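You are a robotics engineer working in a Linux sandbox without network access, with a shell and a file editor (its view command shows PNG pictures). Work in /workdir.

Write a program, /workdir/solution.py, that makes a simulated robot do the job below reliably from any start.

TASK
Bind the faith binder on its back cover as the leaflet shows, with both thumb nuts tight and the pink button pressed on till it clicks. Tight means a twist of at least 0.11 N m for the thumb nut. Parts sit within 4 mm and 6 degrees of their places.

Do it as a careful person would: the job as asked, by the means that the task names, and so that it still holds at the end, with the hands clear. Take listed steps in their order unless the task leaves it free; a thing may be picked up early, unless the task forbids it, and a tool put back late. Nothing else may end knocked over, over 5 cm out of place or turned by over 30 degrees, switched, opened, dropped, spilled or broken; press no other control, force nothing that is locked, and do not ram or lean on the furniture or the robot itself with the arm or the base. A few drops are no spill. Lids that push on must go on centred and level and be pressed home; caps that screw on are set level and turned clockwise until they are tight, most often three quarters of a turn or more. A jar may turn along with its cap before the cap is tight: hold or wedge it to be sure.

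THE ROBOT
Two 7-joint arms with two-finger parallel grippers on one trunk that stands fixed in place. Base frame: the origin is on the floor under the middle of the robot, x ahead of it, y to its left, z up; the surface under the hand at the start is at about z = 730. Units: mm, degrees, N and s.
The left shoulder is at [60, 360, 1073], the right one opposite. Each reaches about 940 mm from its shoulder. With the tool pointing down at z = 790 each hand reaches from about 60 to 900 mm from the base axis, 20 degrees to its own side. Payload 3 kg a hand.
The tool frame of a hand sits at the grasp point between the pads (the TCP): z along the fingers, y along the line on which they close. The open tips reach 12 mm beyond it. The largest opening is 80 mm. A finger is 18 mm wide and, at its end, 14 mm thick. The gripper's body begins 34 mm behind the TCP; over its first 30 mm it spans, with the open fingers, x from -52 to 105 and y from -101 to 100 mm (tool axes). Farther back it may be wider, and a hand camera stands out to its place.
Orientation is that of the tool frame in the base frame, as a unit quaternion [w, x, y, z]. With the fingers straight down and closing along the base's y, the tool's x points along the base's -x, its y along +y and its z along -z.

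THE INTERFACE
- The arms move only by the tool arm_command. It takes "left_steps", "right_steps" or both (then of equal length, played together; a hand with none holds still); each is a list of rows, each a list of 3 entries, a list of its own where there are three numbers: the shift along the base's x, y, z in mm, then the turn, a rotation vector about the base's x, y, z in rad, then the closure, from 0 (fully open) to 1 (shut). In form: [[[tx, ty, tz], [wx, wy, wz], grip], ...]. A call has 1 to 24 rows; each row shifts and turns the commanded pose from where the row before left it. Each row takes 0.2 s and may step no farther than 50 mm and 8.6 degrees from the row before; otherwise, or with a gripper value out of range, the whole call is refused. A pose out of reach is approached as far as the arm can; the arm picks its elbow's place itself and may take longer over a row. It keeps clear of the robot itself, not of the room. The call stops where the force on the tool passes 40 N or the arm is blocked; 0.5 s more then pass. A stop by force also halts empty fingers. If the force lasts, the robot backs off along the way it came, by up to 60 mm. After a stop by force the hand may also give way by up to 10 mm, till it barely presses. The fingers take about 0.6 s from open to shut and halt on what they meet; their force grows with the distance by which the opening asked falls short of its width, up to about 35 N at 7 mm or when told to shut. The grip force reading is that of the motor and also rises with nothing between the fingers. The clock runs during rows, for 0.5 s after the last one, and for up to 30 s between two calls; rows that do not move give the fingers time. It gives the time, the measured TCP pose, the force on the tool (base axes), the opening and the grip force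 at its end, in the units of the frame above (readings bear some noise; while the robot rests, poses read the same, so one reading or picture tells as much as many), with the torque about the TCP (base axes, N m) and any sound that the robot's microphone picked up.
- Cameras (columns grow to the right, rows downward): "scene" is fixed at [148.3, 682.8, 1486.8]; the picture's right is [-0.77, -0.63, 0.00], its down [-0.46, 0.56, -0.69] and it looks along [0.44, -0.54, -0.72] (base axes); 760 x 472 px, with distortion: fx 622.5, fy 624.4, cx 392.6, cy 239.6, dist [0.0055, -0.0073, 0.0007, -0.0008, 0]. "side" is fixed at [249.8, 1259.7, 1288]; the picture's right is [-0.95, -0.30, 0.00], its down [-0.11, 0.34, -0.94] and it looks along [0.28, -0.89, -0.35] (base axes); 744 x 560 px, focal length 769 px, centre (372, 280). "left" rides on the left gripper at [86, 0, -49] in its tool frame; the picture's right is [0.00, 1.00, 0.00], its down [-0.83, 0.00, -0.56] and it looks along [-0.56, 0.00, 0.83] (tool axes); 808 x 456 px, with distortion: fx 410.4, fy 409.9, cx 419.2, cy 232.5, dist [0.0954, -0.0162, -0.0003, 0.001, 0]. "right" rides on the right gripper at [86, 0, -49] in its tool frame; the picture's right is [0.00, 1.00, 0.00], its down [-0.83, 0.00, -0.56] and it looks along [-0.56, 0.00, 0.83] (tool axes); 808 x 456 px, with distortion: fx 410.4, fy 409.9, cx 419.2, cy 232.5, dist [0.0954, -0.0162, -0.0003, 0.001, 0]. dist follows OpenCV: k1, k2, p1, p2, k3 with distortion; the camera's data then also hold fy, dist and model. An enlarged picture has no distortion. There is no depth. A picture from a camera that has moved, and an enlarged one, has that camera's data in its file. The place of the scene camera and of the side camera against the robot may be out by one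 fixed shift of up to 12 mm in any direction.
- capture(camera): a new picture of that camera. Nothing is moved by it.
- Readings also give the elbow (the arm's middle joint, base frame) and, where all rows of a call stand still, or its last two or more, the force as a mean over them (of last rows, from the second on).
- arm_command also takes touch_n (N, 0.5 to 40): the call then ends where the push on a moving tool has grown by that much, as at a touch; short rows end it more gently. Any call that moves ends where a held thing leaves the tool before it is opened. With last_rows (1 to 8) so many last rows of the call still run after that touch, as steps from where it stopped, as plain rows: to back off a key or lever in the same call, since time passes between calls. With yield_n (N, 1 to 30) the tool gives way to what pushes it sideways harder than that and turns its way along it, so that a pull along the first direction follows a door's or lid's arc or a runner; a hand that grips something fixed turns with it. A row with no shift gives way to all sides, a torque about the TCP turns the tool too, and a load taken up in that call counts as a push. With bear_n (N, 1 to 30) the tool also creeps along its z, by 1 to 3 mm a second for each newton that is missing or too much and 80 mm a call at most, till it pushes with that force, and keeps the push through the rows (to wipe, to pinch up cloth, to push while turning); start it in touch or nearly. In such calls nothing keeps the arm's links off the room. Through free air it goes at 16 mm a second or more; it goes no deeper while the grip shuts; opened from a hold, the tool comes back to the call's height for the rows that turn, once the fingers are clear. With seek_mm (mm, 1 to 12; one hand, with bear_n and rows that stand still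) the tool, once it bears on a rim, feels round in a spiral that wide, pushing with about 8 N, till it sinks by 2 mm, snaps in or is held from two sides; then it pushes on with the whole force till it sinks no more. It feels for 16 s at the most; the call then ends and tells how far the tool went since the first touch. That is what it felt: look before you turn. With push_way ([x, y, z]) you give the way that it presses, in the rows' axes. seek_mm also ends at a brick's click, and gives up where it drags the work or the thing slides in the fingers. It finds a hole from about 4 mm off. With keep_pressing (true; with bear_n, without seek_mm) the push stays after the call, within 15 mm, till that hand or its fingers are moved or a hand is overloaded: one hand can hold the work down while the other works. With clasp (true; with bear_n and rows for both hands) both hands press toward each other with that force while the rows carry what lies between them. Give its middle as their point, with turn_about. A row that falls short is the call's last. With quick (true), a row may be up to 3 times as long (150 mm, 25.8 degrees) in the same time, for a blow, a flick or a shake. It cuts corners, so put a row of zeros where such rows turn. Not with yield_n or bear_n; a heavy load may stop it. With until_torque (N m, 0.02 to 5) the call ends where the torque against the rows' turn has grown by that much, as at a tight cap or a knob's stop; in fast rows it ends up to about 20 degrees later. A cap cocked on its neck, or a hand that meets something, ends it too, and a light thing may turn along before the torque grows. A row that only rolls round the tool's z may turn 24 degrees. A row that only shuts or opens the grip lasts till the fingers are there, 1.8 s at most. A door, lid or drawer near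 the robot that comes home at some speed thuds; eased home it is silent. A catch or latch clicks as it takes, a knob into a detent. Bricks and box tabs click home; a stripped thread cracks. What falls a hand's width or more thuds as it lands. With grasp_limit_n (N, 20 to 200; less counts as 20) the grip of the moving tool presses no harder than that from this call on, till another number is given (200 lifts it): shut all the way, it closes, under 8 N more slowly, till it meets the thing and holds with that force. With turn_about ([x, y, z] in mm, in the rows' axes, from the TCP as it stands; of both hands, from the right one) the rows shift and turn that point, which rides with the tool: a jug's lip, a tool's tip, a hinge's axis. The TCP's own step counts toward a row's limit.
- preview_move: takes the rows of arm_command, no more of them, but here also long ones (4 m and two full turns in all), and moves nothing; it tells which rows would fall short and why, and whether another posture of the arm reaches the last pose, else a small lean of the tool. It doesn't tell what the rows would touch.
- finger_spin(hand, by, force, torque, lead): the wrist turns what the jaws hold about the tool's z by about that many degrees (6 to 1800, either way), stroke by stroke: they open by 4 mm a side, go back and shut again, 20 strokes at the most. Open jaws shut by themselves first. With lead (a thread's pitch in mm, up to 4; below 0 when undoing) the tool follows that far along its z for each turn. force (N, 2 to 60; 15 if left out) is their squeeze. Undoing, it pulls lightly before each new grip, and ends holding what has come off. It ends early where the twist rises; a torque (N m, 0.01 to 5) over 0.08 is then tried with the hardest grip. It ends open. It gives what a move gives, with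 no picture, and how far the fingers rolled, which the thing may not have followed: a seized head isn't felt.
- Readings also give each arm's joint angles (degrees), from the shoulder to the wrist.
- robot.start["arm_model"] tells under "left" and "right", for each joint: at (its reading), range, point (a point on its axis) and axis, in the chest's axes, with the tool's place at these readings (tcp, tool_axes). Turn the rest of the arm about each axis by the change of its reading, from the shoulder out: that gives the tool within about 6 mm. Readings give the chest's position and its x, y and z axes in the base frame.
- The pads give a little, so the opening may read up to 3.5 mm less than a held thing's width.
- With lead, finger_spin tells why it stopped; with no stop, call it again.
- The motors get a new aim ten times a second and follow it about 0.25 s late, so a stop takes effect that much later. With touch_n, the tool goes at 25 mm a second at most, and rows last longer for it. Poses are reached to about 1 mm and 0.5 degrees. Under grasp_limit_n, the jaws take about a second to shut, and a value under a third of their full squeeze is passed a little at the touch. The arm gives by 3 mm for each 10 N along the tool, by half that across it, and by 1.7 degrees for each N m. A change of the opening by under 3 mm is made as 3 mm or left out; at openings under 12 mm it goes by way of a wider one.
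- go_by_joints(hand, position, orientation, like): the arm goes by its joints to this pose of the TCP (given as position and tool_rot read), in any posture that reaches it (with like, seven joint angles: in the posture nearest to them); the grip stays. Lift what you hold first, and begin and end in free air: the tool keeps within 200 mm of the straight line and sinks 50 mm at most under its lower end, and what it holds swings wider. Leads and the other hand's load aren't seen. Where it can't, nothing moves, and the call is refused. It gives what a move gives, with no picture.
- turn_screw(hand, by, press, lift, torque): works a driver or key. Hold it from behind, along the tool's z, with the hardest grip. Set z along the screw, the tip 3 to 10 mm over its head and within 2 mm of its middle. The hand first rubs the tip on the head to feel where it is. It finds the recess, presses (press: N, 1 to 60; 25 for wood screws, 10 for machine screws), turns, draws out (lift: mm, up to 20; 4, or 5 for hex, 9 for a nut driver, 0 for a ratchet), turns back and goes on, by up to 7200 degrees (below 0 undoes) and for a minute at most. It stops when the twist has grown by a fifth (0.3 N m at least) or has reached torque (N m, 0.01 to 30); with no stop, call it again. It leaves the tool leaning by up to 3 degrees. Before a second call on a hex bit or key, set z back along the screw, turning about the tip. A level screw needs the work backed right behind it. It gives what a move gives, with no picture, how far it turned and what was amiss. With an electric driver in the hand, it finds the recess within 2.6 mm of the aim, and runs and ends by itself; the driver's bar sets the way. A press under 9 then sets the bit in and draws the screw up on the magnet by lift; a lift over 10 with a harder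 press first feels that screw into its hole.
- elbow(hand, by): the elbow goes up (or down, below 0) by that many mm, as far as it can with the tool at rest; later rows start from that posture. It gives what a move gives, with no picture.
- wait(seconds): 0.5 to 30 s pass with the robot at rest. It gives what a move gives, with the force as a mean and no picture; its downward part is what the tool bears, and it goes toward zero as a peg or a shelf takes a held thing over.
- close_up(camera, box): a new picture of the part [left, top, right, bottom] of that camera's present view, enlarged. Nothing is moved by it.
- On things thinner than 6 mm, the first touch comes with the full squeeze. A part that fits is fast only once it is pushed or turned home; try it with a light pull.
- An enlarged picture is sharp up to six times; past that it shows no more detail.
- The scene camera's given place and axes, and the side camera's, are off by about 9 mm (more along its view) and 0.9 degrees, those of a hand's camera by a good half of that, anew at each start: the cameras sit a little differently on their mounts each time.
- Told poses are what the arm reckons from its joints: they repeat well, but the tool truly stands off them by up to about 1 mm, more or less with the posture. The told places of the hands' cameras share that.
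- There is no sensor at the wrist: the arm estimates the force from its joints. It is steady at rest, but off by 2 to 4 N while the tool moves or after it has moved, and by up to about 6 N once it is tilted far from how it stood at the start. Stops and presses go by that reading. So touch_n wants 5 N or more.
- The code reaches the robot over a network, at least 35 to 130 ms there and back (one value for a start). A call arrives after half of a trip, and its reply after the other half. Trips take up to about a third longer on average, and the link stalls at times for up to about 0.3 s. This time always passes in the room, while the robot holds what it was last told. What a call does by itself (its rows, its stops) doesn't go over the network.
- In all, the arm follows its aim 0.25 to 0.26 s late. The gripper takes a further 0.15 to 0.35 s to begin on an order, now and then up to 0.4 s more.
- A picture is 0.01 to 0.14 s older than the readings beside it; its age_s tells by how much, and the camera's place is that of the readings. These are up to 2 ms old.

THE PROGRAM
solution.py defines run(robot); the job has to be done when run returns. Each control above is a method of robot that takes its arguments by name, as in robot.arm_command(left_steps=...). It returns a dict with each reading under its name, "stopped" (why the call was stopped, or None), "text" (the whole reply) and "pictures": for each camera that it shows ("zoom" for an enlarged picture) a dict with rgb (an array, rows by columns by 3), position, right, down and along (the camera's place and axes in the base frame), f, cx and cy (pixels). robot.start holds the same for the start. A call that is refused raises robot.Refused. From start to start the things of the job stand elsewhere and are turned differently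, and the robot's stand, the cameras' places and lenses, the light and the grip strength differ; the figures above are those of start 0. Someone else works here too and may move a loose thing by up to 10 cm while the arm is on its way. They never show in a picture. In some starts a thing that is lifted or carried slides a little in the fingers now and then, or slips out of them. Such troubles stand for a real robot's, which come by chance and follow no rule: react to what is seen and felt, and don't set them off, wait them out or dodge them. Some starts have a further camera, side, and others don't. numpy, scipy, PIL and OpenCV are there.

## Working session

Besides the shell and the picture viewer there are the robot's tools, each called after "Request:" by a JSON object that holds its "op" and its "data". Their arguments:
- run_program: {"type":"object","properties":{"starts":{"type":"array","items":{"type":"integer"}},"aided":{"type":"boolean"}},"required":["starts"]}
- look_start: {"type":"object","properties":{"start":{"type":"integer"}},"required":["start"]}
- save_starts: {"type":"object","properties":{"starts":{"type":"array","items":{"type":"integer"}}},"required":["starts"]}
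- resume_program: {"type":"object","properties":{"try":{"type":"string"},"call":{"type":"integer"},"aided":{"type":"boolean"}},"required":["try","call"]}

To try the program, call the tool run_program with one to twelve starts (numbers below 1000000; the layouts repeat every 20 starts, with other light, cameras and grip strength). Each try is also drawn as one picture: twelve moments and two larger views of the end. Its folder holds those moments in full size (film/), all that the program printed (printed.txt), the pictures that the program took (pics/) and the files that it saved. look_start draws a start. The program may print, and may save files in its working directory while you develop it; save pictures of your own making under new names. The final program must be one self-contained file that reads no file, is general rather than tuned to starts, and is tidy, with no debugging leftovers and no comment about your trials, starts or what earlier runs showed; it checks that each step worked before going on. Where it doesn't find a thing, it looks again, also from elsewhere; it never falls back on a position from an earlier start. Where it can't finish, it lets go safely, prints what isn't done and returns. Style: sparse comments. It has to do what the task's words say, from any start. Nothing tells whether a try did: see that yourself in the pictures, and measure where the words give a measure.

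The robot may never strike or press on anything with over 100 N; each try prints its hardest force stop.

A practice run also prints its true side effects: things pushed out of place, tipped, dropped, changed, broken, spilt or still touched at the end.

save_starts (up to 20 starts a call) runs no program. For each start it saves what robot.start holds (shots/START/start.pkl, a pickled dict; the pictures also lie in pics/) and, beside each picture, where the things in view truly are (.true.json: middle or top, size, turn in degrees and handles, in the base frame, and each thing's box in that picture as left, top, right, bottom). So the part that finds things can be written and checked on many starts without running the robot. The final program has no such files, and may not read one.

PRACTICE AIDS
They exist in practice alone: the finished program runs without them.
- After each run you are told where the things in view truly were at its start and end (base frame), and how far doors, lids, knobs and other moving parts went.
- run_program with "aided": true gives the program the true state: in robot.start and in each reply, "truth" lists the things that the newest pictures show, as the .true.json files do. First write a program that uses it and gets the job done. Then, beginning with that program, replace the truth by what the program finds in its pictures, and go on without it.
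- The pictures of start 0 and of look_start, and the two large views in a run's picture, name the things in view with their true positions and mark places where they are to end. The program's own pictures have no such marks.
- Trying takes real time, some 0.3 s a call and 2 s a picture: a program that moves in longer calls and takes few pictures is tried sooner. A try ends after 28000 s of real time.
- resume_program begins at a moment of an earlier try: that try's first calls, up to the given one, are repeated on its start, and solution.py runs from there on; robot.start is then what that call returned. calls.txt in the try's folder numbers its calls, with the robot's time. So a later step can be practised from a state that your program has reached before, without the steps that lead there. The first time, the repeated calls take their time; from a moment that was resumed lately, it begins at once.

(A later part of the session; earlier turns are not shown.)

```bash
cd /workdir && sed -n 900,1270p solution.py
```

```text
    def strain(self, pose):
        """A cost that grows toward the ends of the reach and of the joints, and is infinite past them."""
        reach, twist, fold, roll = self.wrist(pose)
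        across = self.bench.binder and self.side * (pose.p[1] - self.bench.binder.p[1]) < -150
        if across or not (260 < reach < 711 and twist < 65 and fold > -16 and -198 < roll < 132):
            return np.inf
        return (max(0, reach - 680) + max(0, 330 - reach) / 2 + max(0, twist - 30) + max(0, -fold)
                + 2 * max(0, roll - 95) + 2 * max(0, -175 - roll) + abs(roll) / 20)

    def unwound(self, pose):
        """A pose's tilt about x and y, and its yaw, counted on as the last joint turns."""
        axis = np.cross(pose.R[:, 2], UP)
        tilt = axis * lean(pose.R[:, 2]) / max(norm(axis), 1e-9)
        yaw, roll = azimuth(turn(-np.radians(tilt)) @ pose.R[:, 0]), self.wrist(pose)[3]
        if Rotation.from_matrix(pose.R @ self.pose.R.T).magnitude() < 0.2 and norm(pose.p - self.pose.p) < 60:
            roll = self.joints[6]
        near = 180 + azimuth(pose.p - self.shoulder) + self.side * roll
        return np.r_[tilt[:2], near + wrap(yaw - near)]

    def send(self, rows, **options):
        self.parked = False
        rows = [[list(map(float, shift)), list(map(float, rotvec)), self.closure] for shift, rotvec in rows]
        for first in range(0, len(rows), 24):
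            batch = rows[first:first + 24]
            reply = self.read(self.robot.arm_command(**{self.name + "_steps": batch}, **options))
            for shift, rotvec, _ in batch:
                self.aim = self.aim.nudged(np.r_[shift, rotvec])
            if reply["stopped"] or norm(self.aim.p - self.pose.p) > 3:
                self.aim = self.pose
                break
        if self.load and (self.width < 5 or "left the tool" in str(reply["stopped"])):
            name, self.load = self.load.model.name, None
            raise Lost(f"the {name} slipped out of the fingers")
        return reply

    def path(self, first, last, step):
        start, end = self.unwound(first), self.unwound(last)
        count = 1 + int(1.25 * max(norm(last.p - first.p) / step, norm(end - start) / min(7.5, step / 2)))
        share = np.linspace(0, 1, count + 1)
        share = (share + share ** 2 * (3 - 2 * share)) / 2
        turns = start + share[:, None] * (end - start)
        return [Pose(first.p + s * (last.p - first.p), turn(np.radians([x, y, 0])) @ tool(yaw)) for s, (x, y, yaw) in zip(share, turns)]

    def rows(self, stations, step):
        rows = []
        for first, last in zip([self.aim] + stations, stations):
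            path = self.path(first, last, step)
            rows += [(b.p - a.p, Rotation.from_matrix(b.R @ a.R.T).as_rotvec()) for a, b in zip(path, path[1:])] + [STILL]
        return rows

    def move(self, *stations, step=45):
        goal = stations[-1]
        for way in (stations, stations[-1:]):
            reply = self.send(self.rows(list(way), min(step, 30) if self.load else step))
            miss = norm(goal.p - self.pose.p)
            if miss < 3 and Rotation.from_matrix(goal.R @ self.pose.R.T).magnitude() < 0.04:
                return
            self.aim = self.pose
            if reply["stopped"] or miss > 25:
                break
        raise Trouble(f"the {self.name} arm did not get there ({reply['stopped']})")

    def feel(self, goal, touch=7.0):
        """Goes straight to a pose, or till it touches something. Returns how far it fell short."""
        reply = self.send(self.rows([goal], 5), touch_n=touch)
        short = norm(goal.p - self.pose.p)
        return short if reply["stopped"] or short > 3.5 else 0.0

    def press(self, force, **options):
        """Bears down with a force, then eases off. Tells whether something clicked."""
        reply = self.send([STILL] * 12, bear_n=force, **options)
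        if force > 10:
            self.send([STILL] * 10, bear_n=4)
        self.aim = self.pose
        return any(sound in str(reply.get("heard")) for sound in ("snap", "click"))

    def screw(self):
        """Turns what lies between the fingers down a thread. Tells whether it has come tight."""
        self.load = None
        reply = self.read(self.robot.finger_spin(hand=self.name, by=1800, force=20, torque=TIGHT, lead=1.0))
        self.aim, self.closure = self.pose, 1 - self.width / 80
        return "torque asked" in str(reply["stopped"])

    def raised(self, z):
        """The stations, one or none, on the way straight up to a height."""
        return [Pose(np.r_[self.aim.p[:2], z], self.aim.R)] if self.aim.p[2] < z - 0.5 else []

    def travel(self, goal):
        """Goes to a pose, above whatever is in the way."""
        self.other.park()
        self.raise_elbow(60)
        path = self.path(self.aim, goal, 14)
        floor = [max(pose.p[2] - self.bench.clearance(pose, self.width, self.load) + 12, MAT + 40) for pose in path]
        if all(pose.p[2] >= z for pose, z in zip(path, floor)):
            return self.move(goal)
        if max(floor) > 1080:
            raise Trouble("there is no clear way")
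        above = [Pose(np.r_[goal.p[:2], max(floor)], goal.R)] if goal.p[2] < max(floor) else []
        self.move(*self.raised(max(floor)), *above, goal)

    def park(self):
        if self.parked:
            return
        y = self.bench.binder.p[1] + self.side * 380 if self.bench.binder else self.side * 300
        spot = Pose(vec(540, y, 1020), tool(180))
        self.move(*self.raised(880), spot)
        self.raise_elbow(40)
        if abs(self.joints[2]) > 60:
            x, y, z, w = Rotation.from_matrix(spot.R).as_quat()
            like = list(self.robot.start[self.name + "_joint angles"])
            self.read(self.robot.go_by_joints(hand=self.name, position=spot.p.tolist(), orientation=[w, x, y, z], like=like))
            self.aim = self.pose
        self.parked = True

    def raise_elbow(self, allowed):
        """Brings the elbow back up once it has swung out to the side by more than some mm."""
        ahead = unit((self.pose([0, 0, -HAND_LENGTH]) - self.shoulder) * [1, 1, 0])
        if abs((vec(*self.reply[self.name + "_elbow"]) - self.shoulder) @ np.cross(UP, ahead)) > allowed:
            self.read(self.robot.elbow(hand=self.name, by=150))
            self.aim = self.pose

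    def jaws(self, opening, **options):
        self.closure = float(np.clip(1 - opening / 80, 0, 1))
        return self.send([STILL], **options)

    def release(self, gap=14):
        self.load = None
        self.jaws(self.width + gap)

    def look(self, point=None, field=None):
        """A picture of the whole view, or of a field that many mm high around a point."""
        size = vec(*self.lens["rgb"].shape[1::-1])
        box = np.r_[0, 0, size]
        if point is not None:
            local = (self.pose @ self.mount).inverse()(point)
            flat = local[:2] / local[2]
            pixel = flat * (1 + self.lens.get("dist", [0])[0] * flat @ flat) * self.lens["f"]
            half = size / 2 * np.clip(field * self.lens["f"] / local[2] / size[1], 1 / 6, 1)
            middle = np.clip(pixel + [self.lens["cx"], self.lens["cy"]], half, size - half)
            box = np.r_[middle - half, middle + half]
        reply = self.robot.close_up(camera=self.name, box=[int(round(v)) for v in box])
        view = View(reply["pictures"]["zoom"], self.fix, self.gain)
        if len(self.mounts) < 20:
            self.mounts.append(self.pose.inverse() @ view.told)
            self.told_mount = Pose(np.mean([m.p for m in self.mounts], 0),
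                                   Rotation.from_matrix([m.R for m in self.mounts]).mean().as_matrix())
        view.hand, view.opening = view.told @ self.told_mount.inverse(), self.width
        return view

    def facing(self, point, distance, R):
        """The tool pose at which the camera looks straight at a point."""
        camera = Pose(np.zeros(3), R) @ self.mount
        return Pose(point - camera([0, 0, distance]), R)


LEVEL = (30, 30, 30, 0.01, 0.01, 0.01)
GOOD_FIT = 0.5
ELBOW_ROOM = 62
# Where the cameras look in a survey: x, y to the arm's own side, distance, yaw to that side, pitch.
SURVEYS = (((770, 250, 450, 0, 10), (480, 230, 410, 0, 32)),
           ((820, 120, 400, -35, 12), (700, 420, 400, 25, 14), (480, 300, 400, 20, 30), (450, 60, 380, -30, 25)))


class Job:
    def __init__(self, robot):
        self.robot, self.bench = robot, Bench()
        self.arms = left, right = [Arm(robot, name, self.bench) for name in ("left", "right")]
        left.other, right.other = right, left
        self.random, self.setbacks, self.surveys = np.random.default_rng(0), 0, 0
        self.source = self.print = self.stud = None
        self.wanted, self.shunned, self.clicked = {SPACER: 2 * len(PAGES), NUT: 2, BUTTON: 1}, [], False

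    def jitter(self, misgivings=0):
        """Varies the choices after a setback."""
        return self.random.uniform(0, 15 * (self.setbacks + 2 * misgivings))

    def scan(self, arm, spots):
        arm.other.park()
        middle, views = self.bench.binder.p[1] if self.bench.binder else 0, []
        for x, y, distance, yaw, pitch in spots:
            pose = arm.facing(vec(x, middle + arm.side * y, MAT), distance, tool(180 + arm.side * yaw, pitch))
            if arm.strain(pose) < np.inf:
                arm.move(*arm.raised(880), pose)
                views.append(arm.look())
        return views

    def begin(self):
        """Checks the hand cameras, then finds the mat, the back cover, its posts and the loose parts."""
        bench, seen, pairs = self.bench, [], {}
        around = [(640, 170, 280, yaw, pitch) for yaw, pitch in ((0, 30), (-110, 10), (-40, -14), (55, 5))]
        for arm in self.arms:
            arm.jaws(80)
            views = self.scan(arm, [*SURVEYS[0], *SURVEYS[1][:4 * (self.setbacks % 2)], *around])
            arm.gain = white_balance(views[1])
            pairs[arm] = shared_marks(views, vec(660, arm.side * 170, 0))
            arm.fix = calibrate(pairs[arm])
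            for view in views:
                view.correct(arm.fix, arm.gain)
            seen += views
        bench.compose(seen)
        mat = bench.find_mat()
        bench.furnish(fit(CUTTING_MAT, mat, seen, (8, 5, 3, 2), (30, 30, 0.01, 0.01, 0.01, 5))[0])
        pose, score = bench.find_sheet(BACK)
        if score < 0.35:
            raise Trouble("the back cover was not found")
        if pose.R[1, 0] < 0:
            pose = Pose(pose.p, spin(180) @ pose.R)
        bench.binder = fit(BACK, pose, seen, (4, 3, 2, 1), (30, 30, 0.01, 0.01, 0.01, 10))[0]
        bench.take_stock()
        for arm in self.arms[::-1]:
            self.sight_posts(arm, pairs[arm])
        if len(self.arms[0].posts) < 2:
            raise Trouble("the posts are out of reach")
        self.count_parts()

    def survey(self):
        views = []
        for arm in sorted(self.arms, key=lambda arm: arm.parked):
            arm.jaws(80)
            views += self.scan(arm, [spot for spots in SURVEYS[:1 + self.surveys % 2] for spot in spots])
        self.surveys += 1
        self.bench.compose(views)
        self.bench.take_stock()
        self.count_parts()

    def misgivings(self, thing):
        """How often something has come to nothing at a thing's place."""
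        return sum(norm((thing.pose.p - place)[:2]) < 10 for place in self.shunned)

    def count_parts(self):
        """Looks closely at doubtful places while small parts are missing."""
        bench = self.bench
        for model, count in self.wanted.items():
            for thing in sorted((thing for thing in bench.doubtful if thing.model is model), key=self.misgivings)[:3]:
                known = [other for other in bench.loose if other.model is model]
                if sum(not self.misgivings(other) for other in known) >= count:
                    break
                if self.inspect(thing) and all(norm(thing.pose.p - other.pose.p) > 9 for other in known):
                    bench.loose.append(thing)

    def sight_posts(self, arm, pairs):
        """Measures the posts' tops with the hand turned as it will be when it brings parts, so that its errors cancel."""
        binder, kinds, sights = self.bench.binder, [], []
        guesses = [np.r_[binder(hole)[:2], POST_TOP] for hole in BACK.holes]
        for kind, yaw, offset, pitches in ((Drum, 90, (0, 0, 60), (0,)), (Sheet, 0, (-60, 0, 35), (0, 12, 24))):
            poses = [Pose(np.mean(guesses, 0) + binder.R @ offset, binder.R @ tool(yaw, pitch)) for pitch in pitches]
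            poses = [pose for pose in poses if arm.strain(pose) < np.inf]
            if not poses:
                continue
            arm.travel(poses[0])
            kinds.append(kind)
            for guess in guesses:
                view = arm.look(guess, 32)
                pose, score = search(POST, [Pose(guess, np.eye(3))], [view], 8, reaches=(1, 0.5, 0.3), give=(9, 9, 0.01) + LEVEL[3:])
                if score < GOOD_FIT:
                    raise Trouble("a post was not found")
                sights.append((view.told, view.camera.inverse()(pose.p)))
        arm.fix = calibrate(pairs, sights)
        for kind, tops, (told, _) in zip(kinds, post_tops(arm.fix, sights), sights[::2]):
            eye, ratio = (told @ arm.fix).p, POST_GAP / norm(tops[0] - tops[1])
            if abs(ratio - 1) > 0.04:
                raise Trouble("the posts are not as far apart as the holes")
            arm.posts[kind] = eye + (tops - eye) * ratio

    def vantage(self, arms, thing):
        """An arm and a pose from which it sees a thing well, if there are any."""
        bench, point, misgivings, options = self.bench, thing.pose.p, self.misgivings(thing), []
        for arm in arms:
            for yaw in range(0, 360, 15):
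                for pitch in (8, 25, -8):
                    pose = arm.facing(point, 250 if isinstance(thing.model, Sheet) else 180, tool(yaw, pitch))
                    hidden = bench.hides((pose @ arm.mount).p, point + UP * 3)
                    cost = arm.strain(pose) + abs(pitch - 8) + 200 * hidden + 60 * (arm is not arms[0]) + self.jitter(misgivings)
                    options.append((cost + abs(arm.unwound(pose)[2] - arm.unwound(arm.aim)[2]) / 12, arm, pose))
        for cost, arm, pose in sorted(options, key=lambda option: option[0]):
            if cost < np.inf and bench.clearance(pose, 80) > 20:
                return arm, pose
        return None, None

    def nearest(self, thing):
        return sorted(self.arms, key=lambda arm: norm(arm.shoulder - thing.pose.p))

    def inspect(self, thing, arm=None):
        """Takes a close look at a thing and corrects its pose. Tells whether it is there."""
        model, pose = thing.model, thing.pose
        self.bench.update()
        arm, place = self.vantage([arm, arm.other] if arm else self.nearest(thing), thing)
        if not arm:
            self.shunned.append(pose.p)
            return False
        arm.travel(place)
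        if isinstance(model, Sheet):
            view = arm.look(pose.p, 220)
            pose, score = seek_sheet(model, pose, view, 18, np.arange(-24, 25, 1.5))
            score *= identify(pose, view) is model
        else:
            guesses = [Pose(pose.p, R) for R in model.attitudes()]
            view = arm.look(pose.p, 64)
            pose, score = search(model, guesses, [view], 16, reaches=(1.5, 1, 0.5), give=(30, 30, 4, 30, 30, 30))
            self.bench.trim_mat(view, pose.p)
        pegs = [*self.arms[0].posts[Drum]] + [self.stud] * (self.stud is not None)
        if score < GOOD_FIT + 0.05 * isinstance(model, Drum) or min(norm((pose.p - peg)[:2]) for peg in pegs) < 6:
            self.shunned.append(thing.pose.p)
            return False
        thing.pose = pose
        return True

    def find(self, model, post):
        """A loose part of some kind, seen from close by. Those beside the binder go first, while the stack is low."""
        bench = self.bench

        def rank(thing):
            distance = bench.beside(thing.pose.p)
            return self.misgivings(thing), distance > ELBOW_ROOM, plans[thing][0].parked if plans[thing] else 2, distance

        for again in range(4):
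            if again:
                self.survey()
            plans = {thing: self.plan(thing, post) for thing in bench.loose if thing.model is model}
            thing = min(plans, key=rank, default=None)
            if thing and self.inspect(thing, plans[thing] and plans[thing][0]):
                return thing
        raise Trouble(f"the {model.name} was not found")

    def grips(self, arm, thing, final):
        """Clear grips on a thing, the best first. A final grip is one to bring it to the binder with."""
        model, pose = thing.model, thing.pose
        options = []
        if isinstance(model, Sheet):
            for yaw in (0,) if final else (0, 180, 90, 270):
                for pitch in (0, 12, 24) if final else (0, 12, -12, 24, 36):
                    R = tool(yaw, pitch)
                    low = (FINGER @ R.T)[:, 2].min()
                    grip = pose @ Pose(np.r_[np.mean(model.knob, 1) - (R @ [0, 0, 9])[:2], 1.8 - low], R)
                    options.append((2 * abs(pitch) + 40 * (yaw % 180 > 0), grip))
        else:
            for yaw in np.arange(0, 360, 15) + azimuth(pose.R[:, 2]) * (lean(pose.R[:, 2]) > 8):
                for pitch in (0,) if final else (-22, -12, 0, 12, 24, 34, 45):
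                    R = tool(yaw, pitch)
                    cost = abs(pitch) / 2 + 4 * self.righting(model, R.T @ pose.R)[1]
                    options += [(cost + 4 * abs(x), Pose(pose.p - R @ [x, 0, 8], R)) for x in (0, -3, 3, -5.5, 5.5)]
        found = []
        for cost, grip in options:
            cost += arm.strain(grip)
            if cost == np.inf:
                continue
            opening = self.opening(thing, grip)
            lift = max(0.0, (1.0 if isinstance(model, Sheet) else 2.3) - self.bench.clearance(grip, opening))
            grip = grip.shifted(UP * lift)
            x, _, z = grip.inverse()(pose.p)
            if lift < 2.5 if isinstance(model, Sheet) else z < (10.7 if final else 13.2) and abs(x) < 6.5:
                cost += 100 * (isinstance(model, Drum) and z > 10.7)
                crowded = self.bench.clearance(grip, opening + 10) < 0
                hidden = self.bench.hides((grip @ arm.mount).p, pose.p + UP * 3)
                found.append((cost + 5 * lift + 25 * crowded + 60 * hidden + self.jitter(), grip))
        return [grip for _, grip in sorted(found, key=lambda option: option[0])]

    @staticmethod
    def opening(thing, grip):
        across = grip.R[:, 1] @ thing.pose.R
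        if isinstance(thing.model, Drum):
            return np.ptp(thing.model.hull() @ across) + 10
        return np.abs(across[:2]) @ np.ptp(thing.model.knob, axis=1) + 14

    @staticmethod
    def righting(model, held):
        """The pitch at which a held thing is most nearly upright, and the tilt that remains."""
        pitches = np.arange(-22, 46) if abs(held[1, 2]) < 0.15 else np.zeros(1)
        rise = held[0, 2] * np.sin(np.radians(pitches)) - held[2, 2] * np.cos(np.radians(pitches))
        rise = np.abs(rise) if getattr(model, "either_way", False) else rise
        return pitches[np.argmax(rise)], np.degrees(np.arccos(min(1.0, rise.max())))
```

```bash
cd /workdir && sed -n 1270,1650p solution.py
```

```text
        return pitches[np.argmax(rise)], np.degrees(np.arccos(min(1.0, rise.max())))

    def peg(self, arm, post):
        """The top of one of the two posts, or of the cover's stud."""
        return self.stud if post is STUD else arm.posts[Drum][post]

    def seat(self, arm, load, post, height):
        """The tool pose that holds a part over its place, with the part's underside at some height above the posts' tops."""
        model, held = load.model, load.pose
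        tops = arm.posts[type(model)]
        if isinstance(model, Sheet):
            R = spin(azimuth(tops[1] - tops[0]) - 90)
            return Pose(np.mean(tops, 0) - R @ model.holes.mean(0) + UP * (height + model.thickness), R) @ held.inverse()
        top = self.peg(arm, post)
        R = self.bench.binder.R @ tool(90)
        axis = R @ held.R[:, 2]
        R = turn(np.cross(axis * np.sign(axis[2]), UP)) @ R
        return Pose(top + UP * (height + model.height / 2) - R @ held.p, R)

    def plan(self, thing, post, arms=None):
        """An arm and a grip with which a thing can go straight to its place, if there are any."""
        model = thing.model
        if model.tilt(thing.pose.R) > (8 if isinstance(model, Drum) else 15):
            return None
        if arms is None:
            self.bench.update(spare=thing)
        for arm in sorted(self.arms, key=lambda arm: arm.parked):
            if type(model) not in arm.posts:
                continue
            for grip in self.grips(arm, thing, True)[:3]:
                load = Thing(model, grip.inverse() @ thing.pose)
                if max(arm.strain(self.seat(arm, load, post, height)) for height in (15, -50 if model in (SPACER, *PAGES) else -15)) < np.inf:
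                    return arm, grip
        return None

    def berths(self, arm, load, near):
        """Tool poses at which a held thing can be set down on a free spot, with the pose it will have there."""
        bench, model = self.bench, load.model
        pitch = self.righting(model, load.pose.R)[0]
        spots = bench.points[::14, ::14][bench.relief.room[::14, ::14] > 30]
        spots = spots[bench.beside(spots) > ELBOW_ROOM + 10]
        options = []
        for yaw in range(0, 360, 15):
            R = tool(yaw, pitch) @ load.pose.R
            level = spin(azimuth(R[:, 0]))
            prints = spots[:, None] + model.footprint() @ level.T
            grounds = bench.at(bench.ground, prints)
            cost = np.linalg.norm((spots - near)[:, :2], axis=1) + (400 if isinstance(model, Drum) else 150) * (np.ptp(grounds, axis=1) > 0)
            cost += abs(wrap(yaw - angles(arm.aim.R)[0])) / 4 + self.jitter()
            free = bench.at(bench.relief.room, prints).min(1) > 10
            options += [(c, np.r_[spot[:2], z], R, level) for c, spot, z in zip(cost[free], spots[free], grounds[free].max(1))]
        for _, spot, R, level in sorted(options, key=lambda option: option[0]):
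            pose = Pose(spot - UP * (model.hull() @ R[2]).min(), R) @ load.pose.inverse()
            if arm.strain(pose) < 45:
                lift = max(0.5, 1.5 - bench.clearance(pose, model.width + 22))
                if lift < 7:
                    yield pose.shifted(UP * lift), Pose(spot - UP * model.hull()[:, 2].min(), level)

    def ferry(self, thing, post):
        """Sets a thing upright, and to where an arm can take it to the binder. Tells whether there was a way."""
        bench = self.bench
        bench.update(spare=thing)
        near = bench.binder.p + vec(-160, 0, 0)
        if isinstance(thing.model, Sheet):
            near = (near + 3 * thing.pose.p) / 4
        for arm in self.nearest(thing):
            for grip in self.grips(arm, thing, False)[:3]:
                load = Thing(thing.model, grip.inverse() @ thing.pose)
                for berth, rest in islice(self.berths(arm, load, near), 400):
                    if self.plan(Thing(thing.model, rest), post, self.arms):
                        self.pick(arm, thing, grip)
                        self.put(arm, berth, rest)
                        return True
        return False

    def clear_around(self, thing):
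        """Sets aside one of the small parts next to a thing. Tells whether there was one to take."""
        self.shunned.append(thing.pose.p)
        gaps = {other: norm(other.pose.p - thing.pose.p) for other in self.bench.loose if isinstance(other.model, Drum)}
        return any(0 < gaps[other] < 65 and self.inspect(other) and self.ferry(other, 0) for other in sorted(gaps, key=gaps.get))

    def pick(self, arm, thing, grip):
        bench, model = self.bench, thing.model
        held = grip.inverse() @ thing.pose
        bench.update()
        arm.jaws(self.opening(thing, grip) + 4)
        arm.travel(grip.shifted(UP * (55 if isinstance(model, Sheet) else 40)))
        if isinstance(model, Sheet):
            view = arm.look()
            pose, score = seek_sheet(model, thing.pose, view, 8, (-1.5, 0, 1.5))
            self.print = marks(view, model, pose, -1)
        else:
            view = arm.look(thing.pose.p, 45)
            pose, score = search(model, [thing.pose], [view], 8, reaches=(2, 1, 0.5, 0.3), give=(30, 30, 1, 5, 5, 10))
        if score < GOOD_FIT + 0.1 * isinstance(model, Sheet):
            raise Lost(f"the {model.name} is no longer there")
        if isinstance(model, Sheet):
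            grip = Pose(pose.p, spin(azimuth(pose.R[:, 0]) - azimuth(thing.pose.R[:, 0])) @ thing.pose.R) @ held.inverse()
        else:
            grip = grip.shifted((pose.p - thing.pose.p) * [1, 1, 0])
        arm.jaws(self.opening(thing, grip))
        arm.move(grip.shifted(UP * 16), step=15)
        short = arm.feel(grip)
        if short > 3:
            raise Trouble(f"the fingers met something beside the {model.name}")
        if short:
            arm.move(arm.pose.shifted(UP))
        hand = arm.pose
        if isinstance(model, Drum) and not bench.hides((hand @ arm.mount).p, pose.p - UP * 3):
            view = arm.look(pose.p, 34)
            close, score = fit(model, pose, [view], (1.5, 0.8, 0.4, 0.25), (3, 3, 1, 2, 2, 2))
            if score < GOOD_FIT - 0.1:
                raise Lost(f"the {model.name} is no longer there")
            pose, hand = close, view.hand
        held = hand.inverse() @ pose
        crosswise = isinstance(model, Sheet) and abs(held.R[1, 0]) > 0.5
        arm.jaws(0, grasp_limit_n=20 if crosswise else 200)
        slack = self.opening(thing, grip) - 12.5 - arm.width
        if not -4.5 < slack < (12 if isinstance(model, Drum) and abs(held.R[1, 2]) > 0.15 else 5.5) or arm.width < 7:
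            arm.release()
            raise Lost(f"the {model.name} was not caught")
        bench.loose.remove(thing)
        bench.update()
        self.source = pose.p
        arm.load = Thing(model, held)
        arm.move(arm.aim.shifted(UP * 25), step=10)

    def put(self, arm, berth, rest):
        model = arm.load.model
        arm.travel(berth.shifted(UP * 20))
        arm.feel(berth)
        arm.release()
        self.bench.loose.append(Thing(model, rest))
        arm.move(arm.aim.shifted(UP * 35), step=15)

    def fetch(self, model, post=None):
        """Returns an arm that holds such a part and can bring it to its place."""
        for _ in range(6):
            thing = self.find(model, post)
            plan = self.plan(thing, post)
            if plan:
                self.pick(plan[0], thing, plan[1])
                return plan[0]
            self.ferry(thing, post) or self.clear_around(thing)
        raise Trouble(f"there is no way to take the {model.name}")

    def check_load(self, arm):
        """Measures how the hand holds its part. Returns how far that has changed."""
        model, held = arm.load.model, arm.load.pose
        if isinstance(model, Sheet):
            view = arm.look()
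            pose, count = follow(model, self.print, view, view.hand @ held)
            pose, score = (pose, 1.0) if count > 35 else seek_sheet(model, view.hand @ held, view, 8, (-3, -1.5, 0, 1.5, 3))
        else:
            view = arm.look(arm.pose(held.p + [0, 0, 5]), 36)
            pose, score = search(model, [view.hand @ held], [view], 4, reaches=(1, 0.5, 0.25), give=(1, 1, 0.4, 3, 3, 3))
        arm.load = Thing(model, view.hand.inverse() @ pose)
        change = np.linalg.norm(arm.load.pose(model.hull()) - held(model.hull()), axis=1).max()
        if score < GOOD_FIT - 0.1:
            raise Trouble(f"the {model.name} has shifted in the fingers")
        return change

    def line_up(self, arm, post):
        """Brings the held part to just above its post. Returns the correction that makes the arm keep to that line."""
        self.bench.update()
        arm.travel(self.seat(arm, arm.load, post, 16))
        self.check_load(arm)
        offset = np.zeros(3)
        for height in (10, 6, 3):
            goal = self.seat(arm, arm.load, post, height)
            arm.move(goal.shifted(offset), step=5)
            offset += (goal.p - arm.pose.p) * [0.7, 0.7, 0]
        return offset

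    def thread(self, arm, post, depth):
        """Starts the held part on its post and lowers it by up to some depth. Returns the arm's correction."""
        model = arm.load.model
        for _ in range(3):
            offset = self.line_up(arm, post)
            short = arm.feel(self.seat(arm, arm.load, post, -depth).shifted(offset))
            if isinstance(model, Drum) and short > depth - 2.5:
                arm.press(6, seek_mm=3)
                offset = (arm.pose.p - self.seat(arm, arm.load, post, 0).p) * [1, 1, 0]
            self.check_load(arm)
            pose = arm.pose @ arm.load.pose
            if isinstance(model, Sheet):
                sunk = arm.posts[Sheet][0][2] + model.thickness - pose(model.holes)[:, 2].max()
            else:
                sunk = self.peg(arm, post)[2] + model.height / 2 - pose.p[2]
            if sunk > (3.5 if isinstance(model, Sheet) else 2.0):
                return offset
            arm.move(arm.aim.shifted(UP * (depth + 8)), step=10)
        raise Trouble(f"the {model.name} did not go on")

    def home(self, arm, model, post):
        """Where a part belongs, with the stack as it stands."""
        bench = self.bench
        if isinstance(model, Drum):
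            return Pose(np.r_[self.peg(arm, post)[:2], bench.top + model.height / 2], np.eye(3))
        top = bench.top + model.thickness + SPACER.height * (len(bench.stack) > 1)
        return Pose(np.r_[(np.mean(arm.posts[Sheet], 0) - bench.binder.R @ model.holes.mean(0))[:2], top], bench.binder.R)

    def seated(self, arm, model, post, heights=(0,)):
        """Looks whether a part is on its post. If so, returns how far above its place it is."""
        home, binder = self.home(arm, model, post), self.bench.binder
        if isinstance(model, Sheet):
            place = Pose(np.r_[home([-15, 0, 0])[:2], POST_TOP + 35], binder.R @ tool(0, 0 if arm is self.arms[0] else 12))
        else:
            place = Pose(np.r_[home.p[:2], POST_TOP + 30], binder.R @ tool(90))
        self.bench.update()
        if norm((place.p - arm.aim.p)[:2]) < 20:
            arm.move(*arm.raised(place.p[2]), place, step=25)
        else:
            arm.travel(place)
        view = arm.look() if isinstance(model, Sheet) else arm.look(home.p, 60)
        pose, score = search(model, [home.shifted(UP * z) for z in heights], [view], 3, reaches=(2, 1, 0.5), give=(3, 3, 3, 3, 3, 3))
        off = pose.p - home.p
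        if isinstance(model, Sheet):
            score = (score + 0.1) * (identify(pose, view) is model)
        return off[2] if score > GOOD_FIT + 0.05 and norm(off[:2]) < 4.5 and lean(pose.R[:, 2]) < 6 and off[2] > -3 else None

    def there(self, model, post, heights=(0,)):
        """After a setback a part may already be on its post."""
        return self.setbacks > 0 and self.seated(self.arms[0], model, post, heights) is not None

    def make_room(self, sheet):
        """Sets aside the small parts that lie on a sheet or on the stack, or that the full stack would block."""
        bench = self.bench
        for thing in [thing for thing in bench.loose if isinstance(thing.model, Drum) and self.misgivings(thing) < 3]:
            blocked = thing.model is not SPACER and bench.beside(thing.pose.p) < ELBOW_ROOM
            if thing in bench.loose and (blocked or bench.under(thing) in (sheet, bench.stack[-1])):
                if self.inspect(thing):
                    self.ferry(thing, 0) or self.clear_around(thing) and self.ferry(thing, 0)

    def add_sheet(self, sheet):
        bench = self.bench
        top = self.home(self.arms[0], sheet, None).p[2]
        if not self.there(sheet, None):
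            self.make_room(sheet)
            arm = self.fetch(sheet)
            offset = self.thread(arm, None, 8)
            for _ in range(3):
                short = arm.feel(self.seat(arm, arm.load, None, top - sheet.thickness - POST_TOP - 1).shifted(offset))
                if short < 4:
                    break
                self.check_load(arm)
            arm.release()
            above = self.seated(arm, sheet, None)
            if above is None or above > 2.5:
                raise Trouble(f"the {sheet.name} does not lie flat on the posts")
        bench.loose = [thing for thing in bench.loose if thing.model is not sheet]
        bench.stack.append(sheet)
        bench.top = top

    def add_spacer(self, post):
        if not self.there(SPACER, post):
            arm = self.fetch(SPACER, post)
            offset = self.thread(arm, post, 7)
            goal = self.seat(arm, arm.load, post, self.bench.top - POST_TOP).shifted(offset)
            short = arm.feel(Pose(np.r_[goal.p[:2], max(goal.p[2], POST_TOP - 29)], goal.R))
            arm.release(10)
            above = self.seated(arm, SPACER, post)
            if above is None or above > 2.5:
                raise Trouble("the spacer does not rest on the page")
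        self.wanted[SPACER] -= 1

    def add_nut(self, post):
        arm = self.arms[0]
        if not self.there(NUT, post, (0, 3, 6)):
            arm = self.fetch(NUT, post)
            self.thread(arm, post, 9)
            arm.screw()
        self.tighten(arm, post)
        self.wanted[NUT] -= 1

    def tighten(self, arm, post):
        tight = False
        for _ in range(6):
            above = self.seated(arm, NUT, post, (0, 3, 6))
            if above is None:
                raise Lost("the thumb nut is not on its post")
            if tight and above < 3:
                return
            arm.jaws(NUT.width + 9)
            grip = Pose(self.home(arm, NUT, post).p + UP * (above + 8.5), arm.aim.R)
            arm.move(grip.shifted(UP * 14), step=10)
            if arm.feel(grip) > 3:
                raise Trouble("the fingers did not get round the thumb nut")
            tight = arm.screw()
        raise Trouble("the thumb nut did not come tight")

    def sight_stud(self, arm):
        """Measures the stud from two places, with the button in the hand."""
        self.bench.update()
        place, views = self.seat(arm, arm.load, STUD, 30), []
        for back in (45, 0):
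            arm.travel(place.shifted(-back * place.R[:, 0]))
            views.append(arm.look(self.stud, 32))
        pose, score = search(STUD, [Pose(self.stud, np.eye(3))], views, 6, reaches=(1.5, 1, 0.5, 0.3), give=(9, 9, 2) + LEVEL[3:])
        if score < GOOD_FIT - 0.1:
            raise Trouble("the stud was not found")
        self.stud = pose.p

    def add_button(self):
        arm = self.arms[0]
        if self.stud is None:
            self.stud = np.r_[self.bench.binder(STUD_TOP)[:2], self.bench.top + STUD_TOP[2]]
        if not self.there(BUTTON, STUD, (0, 3)):
            arm = self.fetch(BUTTON, STUD)
            self.sight_stud(arm)
            offset = self.line_up(arm, STUD)
            short = arm.feel(self.seat(arm, arm.load, STUD, -6).shifted(offset))
            self.clicked = short > 5 and arm.press(28, seek_mm=3) or arm.press(28)
            arm.release(10)
        for _ in range(3):
            above = self.seated(arm, BUTTON, STUD, (0, 3))
            if above is None:
                raise Lost("the button is not on its stud")
            if self.clicked and above < 2.5:
                return
            arm.jaws(0)
            arm.feel(Pose(self.home(arm, BUTTON, STUD).p + UP * (BUTTON.height / 2 + TIP - 2), arm.aim.R))
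            self.clicked |= arm.press(30) or arm.press(30)
        raise Trouble("the button did not click")

    def steps(self):
        steps = [("finding the binder", self.begin)]
        for page in PAGES:
            steps.append((f"the {page.name}", partial(self.add_sheet, page)))
            steps += [(f"spacer {post + 1} on the {page.name}", partial(self.add_spacer, post)) for post in (0, 1)]
        steps.append(("the front cover", partial(self.add_sheet, FRONT)))
        steps += [(f"thumb nut {post + 1}", partial(self.add_nut, post)) for post in (0, 1)]
        steps.append(("checking the first thumb nut", partial(self.tighten, self.arms[0], 0)))
        return steps + [("the button", self.add_button)]

    def free_hands(self):
        """Sets down whatever is held, and lifts the hands clear."""
        for arm in self.arms:
            if arm.load:
                try:
                    self.bench.update()
                    near = self.bench.binder.p + vec(-160, 0, 0) if isinstance(arm.load.model, Drum) else self.source
                    for berth, rest in islice(self.berths(arm, arm.load, near), 1):
                        self.put(arm, berth, rest)
                except Trouble as trouble:
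                    print(trouble)
            arm.release(8)
            if arm.raised(880):
                arm.move(*arm.raised(880), step=20)

    def attempt(self, step):
        """Does a step, with a new look at everything after each setback. Tells whether it worked."""
        for self.setbacks in range(8):
            try:
                if self.setbacks:
                    self.free_hands()
                    if step != self.begin:
                        self.survey()
                step()
                return True
            except (Trouble, self.robot.Refused) as trouble:
                print(f"setback: {trouble}")
        return False

    def withdraw(self):
        for action in (self.free_hands, *(arm.park for arm in self.arms)):
            try:
                action()
            except (Trouble, self.robot.Refused) as trouble:
                print(trouble)


def run(robot):
    job = Job(robot)
    steps = job.steps()
    while steps and job.attempt(steps[0][1]):
        steps.pop(0)
    job.withdraw()
    print("Not done: " + ", ".join(name for name, _ in steps) if steps else "The binder is bound.")
```

```bash
cd /workdir && grep -n "note(" dev/src/*.py | head -60; ls runs/026_start57; for r in runs/025_* runs/026_*; do echo $r; grep -i -h "screw\|spin\|roll" $r/notes.txt $r/*/notes.txt 2>/dev/null | cut -c1-220; done
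```

```text
dev/src/i_job.py:111:            note(arm.name, kind.__name__, np.round(arm.posts[kind], 1).tolist())
dev/src/i_job.py:149:        note("inspect", model.name, np.round(pose.p, 1), round(model.tilt(pose.R)), round(score, 2))
dev/src/i_job.py:290:                        note("ferry", arm.name, np.round(angles(grip.R)), np.round(berth.p), np.round(angles(berth.R)))
dev/src/i_job.py:315:        note("hover", arm.name, model.name, np.round(pose.p - thing.pose.p, 1), round(score, 2), np.round(angles(grip.R)))
dev/src/i_job.py:333:            note("at grip", np.round(close.p - pose.p, 2), round(score, 2), np.round(view.hand.inverse()(close.p), 2), short)
dev/src/i_job.py:341:        note("caught", arm.width, round(slack, 1))
dev/src/i_job.py:382:        note("in hand", np.round(arm.load.pose.p, 2), np.round(arm.load.pose.p - held.p, 2), np.round(np.degrees(Rotation.from_matrix(arm.load.pose.R @ held.R.T).as_rotvec()), 1), round(score, 2), arm.width)
dev/src/i_job.py:414:            note("thread", round(short, 1), "sunk", round(sunk, 1), arm.force)
dev/src/i_job.py:445:        note("seated", model.name, np.round(off, 1), round(lean(pose.R[:, 2]), 1), round(score, 2))
dev/src/i_job.py:470:                note("down", round(short, 1), arm.force, np.round(arm.pose.p, 1))
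dev/src/i_job.py:488:            note("down", round(short, 1), arm.force, np.round(arm.pose.p, 1))
dev/src/i_job.py:528:        note("stud", np.round(pose.p - self.stud, 1), round(score, 2))
dev/src/i_job.py:542:            note("button", round(short, 1), arm.force)
dev/src/i_job.py:544:            note("pressed", self.clicked, arm.force, np.round(arm.pose.p, 1))
dev/src/i_job.py:555:            note("pressed", self.clicked, arm.force, np.round(arm.pose.p, 1))
dev/src/i_job.py:595:                note("SETBACK", trouble)
calls.txt
film
film.png
joints.txt
log.pkl
notes.txt
pics
printed.txt
solution.py
state0.pkl
state1.pkl
state10.pkl
state11.pkl
state12.pkl
state13.pkl
state14.pkl
state15.pkl
state16.pkl
state17.pkl
state2.pkl
state3.pkl
state4.pkl
state5.pkl
state6.pkl
state7.pkl
state8.pkl
state9.pkl
runs/025_start50
[441|p122]    < finger_spin {'fingers rolled': '1140.0', 'strokes': '7'}
[448|p123]    < finger_spin {'stopped': 'the twist at the wrist rose to the torque asked for', 'fingers rolled': '1029.0', 'strokes': '8'}
[469|p129]    < finger_spin {'fingers rolled': '1150.0', 'strokes': '7'}
[476|p130]    < finger_spin {'stopped': 'the twist at the wrist rose to the torque asked for', 'fingers rolled': '1013.0', 'strokes': '8'}
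[484|p132]    < finger_spin {'stopped': 'the twist at the wrist rose to the torque asked for', 'fingers rolled': '2.0', 'strokes': '2'}
runs/025_start51
[487|p142]    < finger_spin {'fingers rolled': '1130.0', 'strokes': '7'}
[494|p143]    < finger_spin {'stopped': 'the twist at the wrist rose to the torque asked for', 'fingers rolled': '1029.0', 'strokes': '8'}
[516|p149]    < finger_spin {'fingers rolled': '1150.0', 'strokes': '7'}
[523|p150]    < finger_spin {'stopped': 'the twist at the wrist rose to the torque asked for', 'fingers rolled': '1013.0', 'strokes': '8'}
[531|p152]    < finger_spin {'stopped': 'the twist at the wrist rose to the torque asked for', 'fingers rolled': '1.0', 'strokes': '2'}
runs/025_start53
[440|p122]    < finger_spin {'fingers rolled': '1140.0', 'strokes': '7'}
[447|p123]    < finger_spin {'stopped': 'the twist at the wrist rose to the torque asked for', 'fingers rolled': '1054.0', 'strokes': '8'}
[484|p132]    < finger_spin {'fingers rolled': '990.0', 'strokes': '7'}
[490|p133]    < finger_spin {'fingers rolled': '990.0', 'strokes': '7'}
[496|p134]    < finger_spin {'stopped': 'the twist at the wrist rose to the torque asked for', 'fingers rolled': '185.0', 'strokes': '4'}
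[505|p136]    < finger_spin {'stopped': 'the twist at the wrist rose to the torque asked for', 'fingers rolled': '11.0', 'strokes': '2'}
runs/025_start54
[349|p97]    < finger_spin {'fingers rolled': '1140.0', 'strokes': '7'}
[356|p98]    < finger_spin {'stopped': 'the twist at the wrist rose to the torque asked for', 'fingers rolled': '1028.0', 'strokes': '8'}
[377|p104]    < finger_spin {'fingers rolled': '1150.0', 'strokes': '7'}
[384|p105]    < finger_spin {'stopped': 'the twist at the wrist rose to the torque asked for', 'fingers rolled': '1006.0', 'strokes': '8'}
[392|p107]    < finger_spin {'stopped': 'the twist at the wrist rose to the torque asked for', 'fingers rolled': '2.0', 'strokes': '2'}
runs/025_start55
[440|p120]    < finger_spin {'fingers rolled': '1140.0', 'strokes': '7'}
[447|p121]    < finger_spin {'stopped': 'the twist at the wrist rose to the torque asked for', 'fingers rolled': '1003.0', 'strokes': '8'}
[468|p127]    < finger_spin {'fingers rolled': '1150.0', 'strokes': '7'}
[475|p128]    < finger_spin {'stopped': 'the twist at the wrist rose to the torque asked for', 'fingers rolled': '1013.0', 'strokes': '8'}
[483|p130]    < finger_spin {'stopped': 'the twist at the wrist rose to the torque asked for', 'fingers rolled': '245.0', 'strokes': '5'}
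runs/025_start56
[443|p122]    < finger_spin {'fingers rolled': '1140.0', 'strokes': '7'}
[450|p123]    < finger_spin {'stopped': 'the twist at the wrist rose to the torque asked for', 'fingers rolled': '1029.0', 'strokes': '8'}
[472|p129]    < finger_spin {'fingers rolled': '1150.0', 'strokes': '7'}
[479|p130]    < finger_spin {'stopped': 'the twist at the wrist rose to the torque asked for', 'fingers rolled': '1013.0', 'strokes': '8'}
[487|p132]    < finger_spin {'stopped': 'the twist at the wrist rose to the torque asked for', 'fingers rolled': '39.0', 'strokes': '2'}
runs/026_start57
[531|p139]    < finger_spin {'fingers rolled': '1140.0', 'strokes': '7'}
[538|p140]    < finger_spin {'stopped': 'the twist at the wrist rose to the torque asked for', 'fingers rolled': '1029.0', 'strokes': '8'}
[559|p146]    < finger_spin {'fingers rolled': '1150.0', 'strokes': '7'}
[566|p147]    < finger_spin {'stopped': 'the twist at the wrist rose to the torque asked for', 'fingers rolled': '1013.0', 'strokes': '8'}
[574|p149]    < finger_spin {'stopped': 'the twist at the wrist rose to the torque asked for', 'fingers rolled': '40.0', 'strokes': '2'}
runs/026_start58
[451|p113]    < finger_spin {'fingers rolled': '980.0', 'strokes': '6'}
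[457|p114]    < finger_spin {'fingers rolled': '980.0', 'strokes': '6'}
[463|p115]    < finger_spin {'stopped': 'the twist at the wrist rose to the torque asked for', 'fingers rolled': '202.0', 'strokes': '3'}
[485|p121]    < finger_spin {'fingers rolled': '990.0', 'strokes': '7'}
[491|p122]    < finger_spin {'fingers rolled': '990.0', 'strokes': '7'}
[497|p123]    < finger_spin {'stopped': 'the twist at the wrist rose to the torque asked for', 'fingers rolled': '152.0', 'strokes': '4'}
[506|p125]    < finger_spin {'stopped': 'the twist at the wrist rose to the torque asked for', 'fingers rolled': '38.0', 'strokes': '2'}
runs/026_start59
[366|p100]    < finger_spin {'fingers rolled': '1130.0', 'strokes': '7'}
[373|p101]    < finger_spin {'stopped': 'the twist at the wrist rose to the torque asked for', 'fingers rolled': '1029.0', 'strokes': '8'}
[394|p107]    < finger_spin {'fingers rolled': '1150.0', 'strokes': '7'}
[401|p108]    < finger_spin {'stopped': 'the twist at the wrist rose to the torque asked for', 'fingers rolled': '1013.0', 'strokes': '8'}
[409|p110]    < finger_spin {'stopped': 'the twist at the wrist rose to the torque asked for', 'fingers rolled': '1.0', 'strokes': '2'}
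runs/026_start65
[462|p125]    < finger_spin {'fingers rolled': '1140.0', 'strokes': '7'}
[469|p126]    < finger_spin {'stopped': 'the twist at the wrist rose to the torque asked for', 'fingers rolled': '1055.0', 'strokes': '8'}
[490|p132]    < finger_spin {'fingers rolled': '1150.0', 'strokes': '7'}
[497|p133]    < finger_spin {'stopped': 'the twist at the wrist rose to the torque asked for', 'fingers rolled': '1054.0', 'strokes': '8'}
[505|p135]    < finger_spin {'stopped': 'the twist at the wrist rose to the torque asked for', 'fingers rolled': '22.0', 'strokes': '2'}
runs/026_start66
[491|p120]    < finger_spin {'fingers rolled': '1120.0', 'strokes': '7'}
[498|p121]    < finger_spin {'stopped': 'the twist at the wrist rose to the torque asked for', 'fingers rolled': '1070.0', 'strokes': '8'}
[519|p127]    < finger_spin {'fingers rolled': '1140.0', 'strokes': '7'}
[526|p128]    < finger_spin {'stopped': 'the twist at the wrist rose to the torque asked for', 'fingers rolled': '1029.0', 'strokes': '8'}
[534|p130]    < finger_spin {'stopped': 'the twist at the wrist rose to the torque asked for', 'fingers rolled': '271.0', 'strokes': '5'}
runs/026_start68
[383|p103]    < finger_spin {'fingers rolled': '1140.0', 'strokes': '7'}
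[390|p104]    < finger_spin {'stopped': 'the twist at the wrist rose to the torque asked for', 'fingers rolled': '1028.0', 'strokes': '8'}
[411|p110]    < finger_spin {'fingers rolled': '1160.0', 'strokes': '7'}
[418|p111]    < finger_spin {'stopped': 'the twist at the wrist rose to the torque asked for', 'fingers rolled': '939.0', 'strokes': '7'}
[427|p113]    < finger_spin {'stopped': 'the twist at the wrist rose to the torque asked for', 'fingers rolled': '30.0', 'strokes': '2'}
```

```bash
cd /workdir; cat dev/sub.py; cat dev/build.sh; cat dev/p3.py
```

```text
def sub(f,a,b,n=1):
    f='/workdir/dev/src/'+f if '/' not in f else f
    s=open(f).read(); assert s.count(a)>=1,(f,a); open(f,'w').write(s.replace(a,b,n))
#!/bin/bash
# build.sh [extra files...] : concatenates dev/src/*.py and the extras into solution.py
cd /workdir && cat dev/src/*.py "$@" > solution.py && python3 -c "import ast;ast.parse(open('solution.py').read())" && wc -l solution.py


def _go(job, first):
    import traceback
    try:
        for k, (name, step) in list(enumerate(job.steps()))[first:]:
            if not job.attempt(step):
                print('NOT DONE', name); note('NOT DONE', name); break
            note('DONE', name); _dump(job, k)
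        else: print('all done')
        job.withdraw()
    except Exception:
        note(traceback.format_exc()); raise
    finally:
        _save()
def run(robot):
    robot = _Spy(robot)
    if _os.path.exists('/workdir/dev/resume.txt'):
        path, first = open('/workdir/dev/resume.txt').read().split()
        return _go(_restore(robot, '/workdir/runs/' + path), int(first))
    _go(Job(robot), 0)
```

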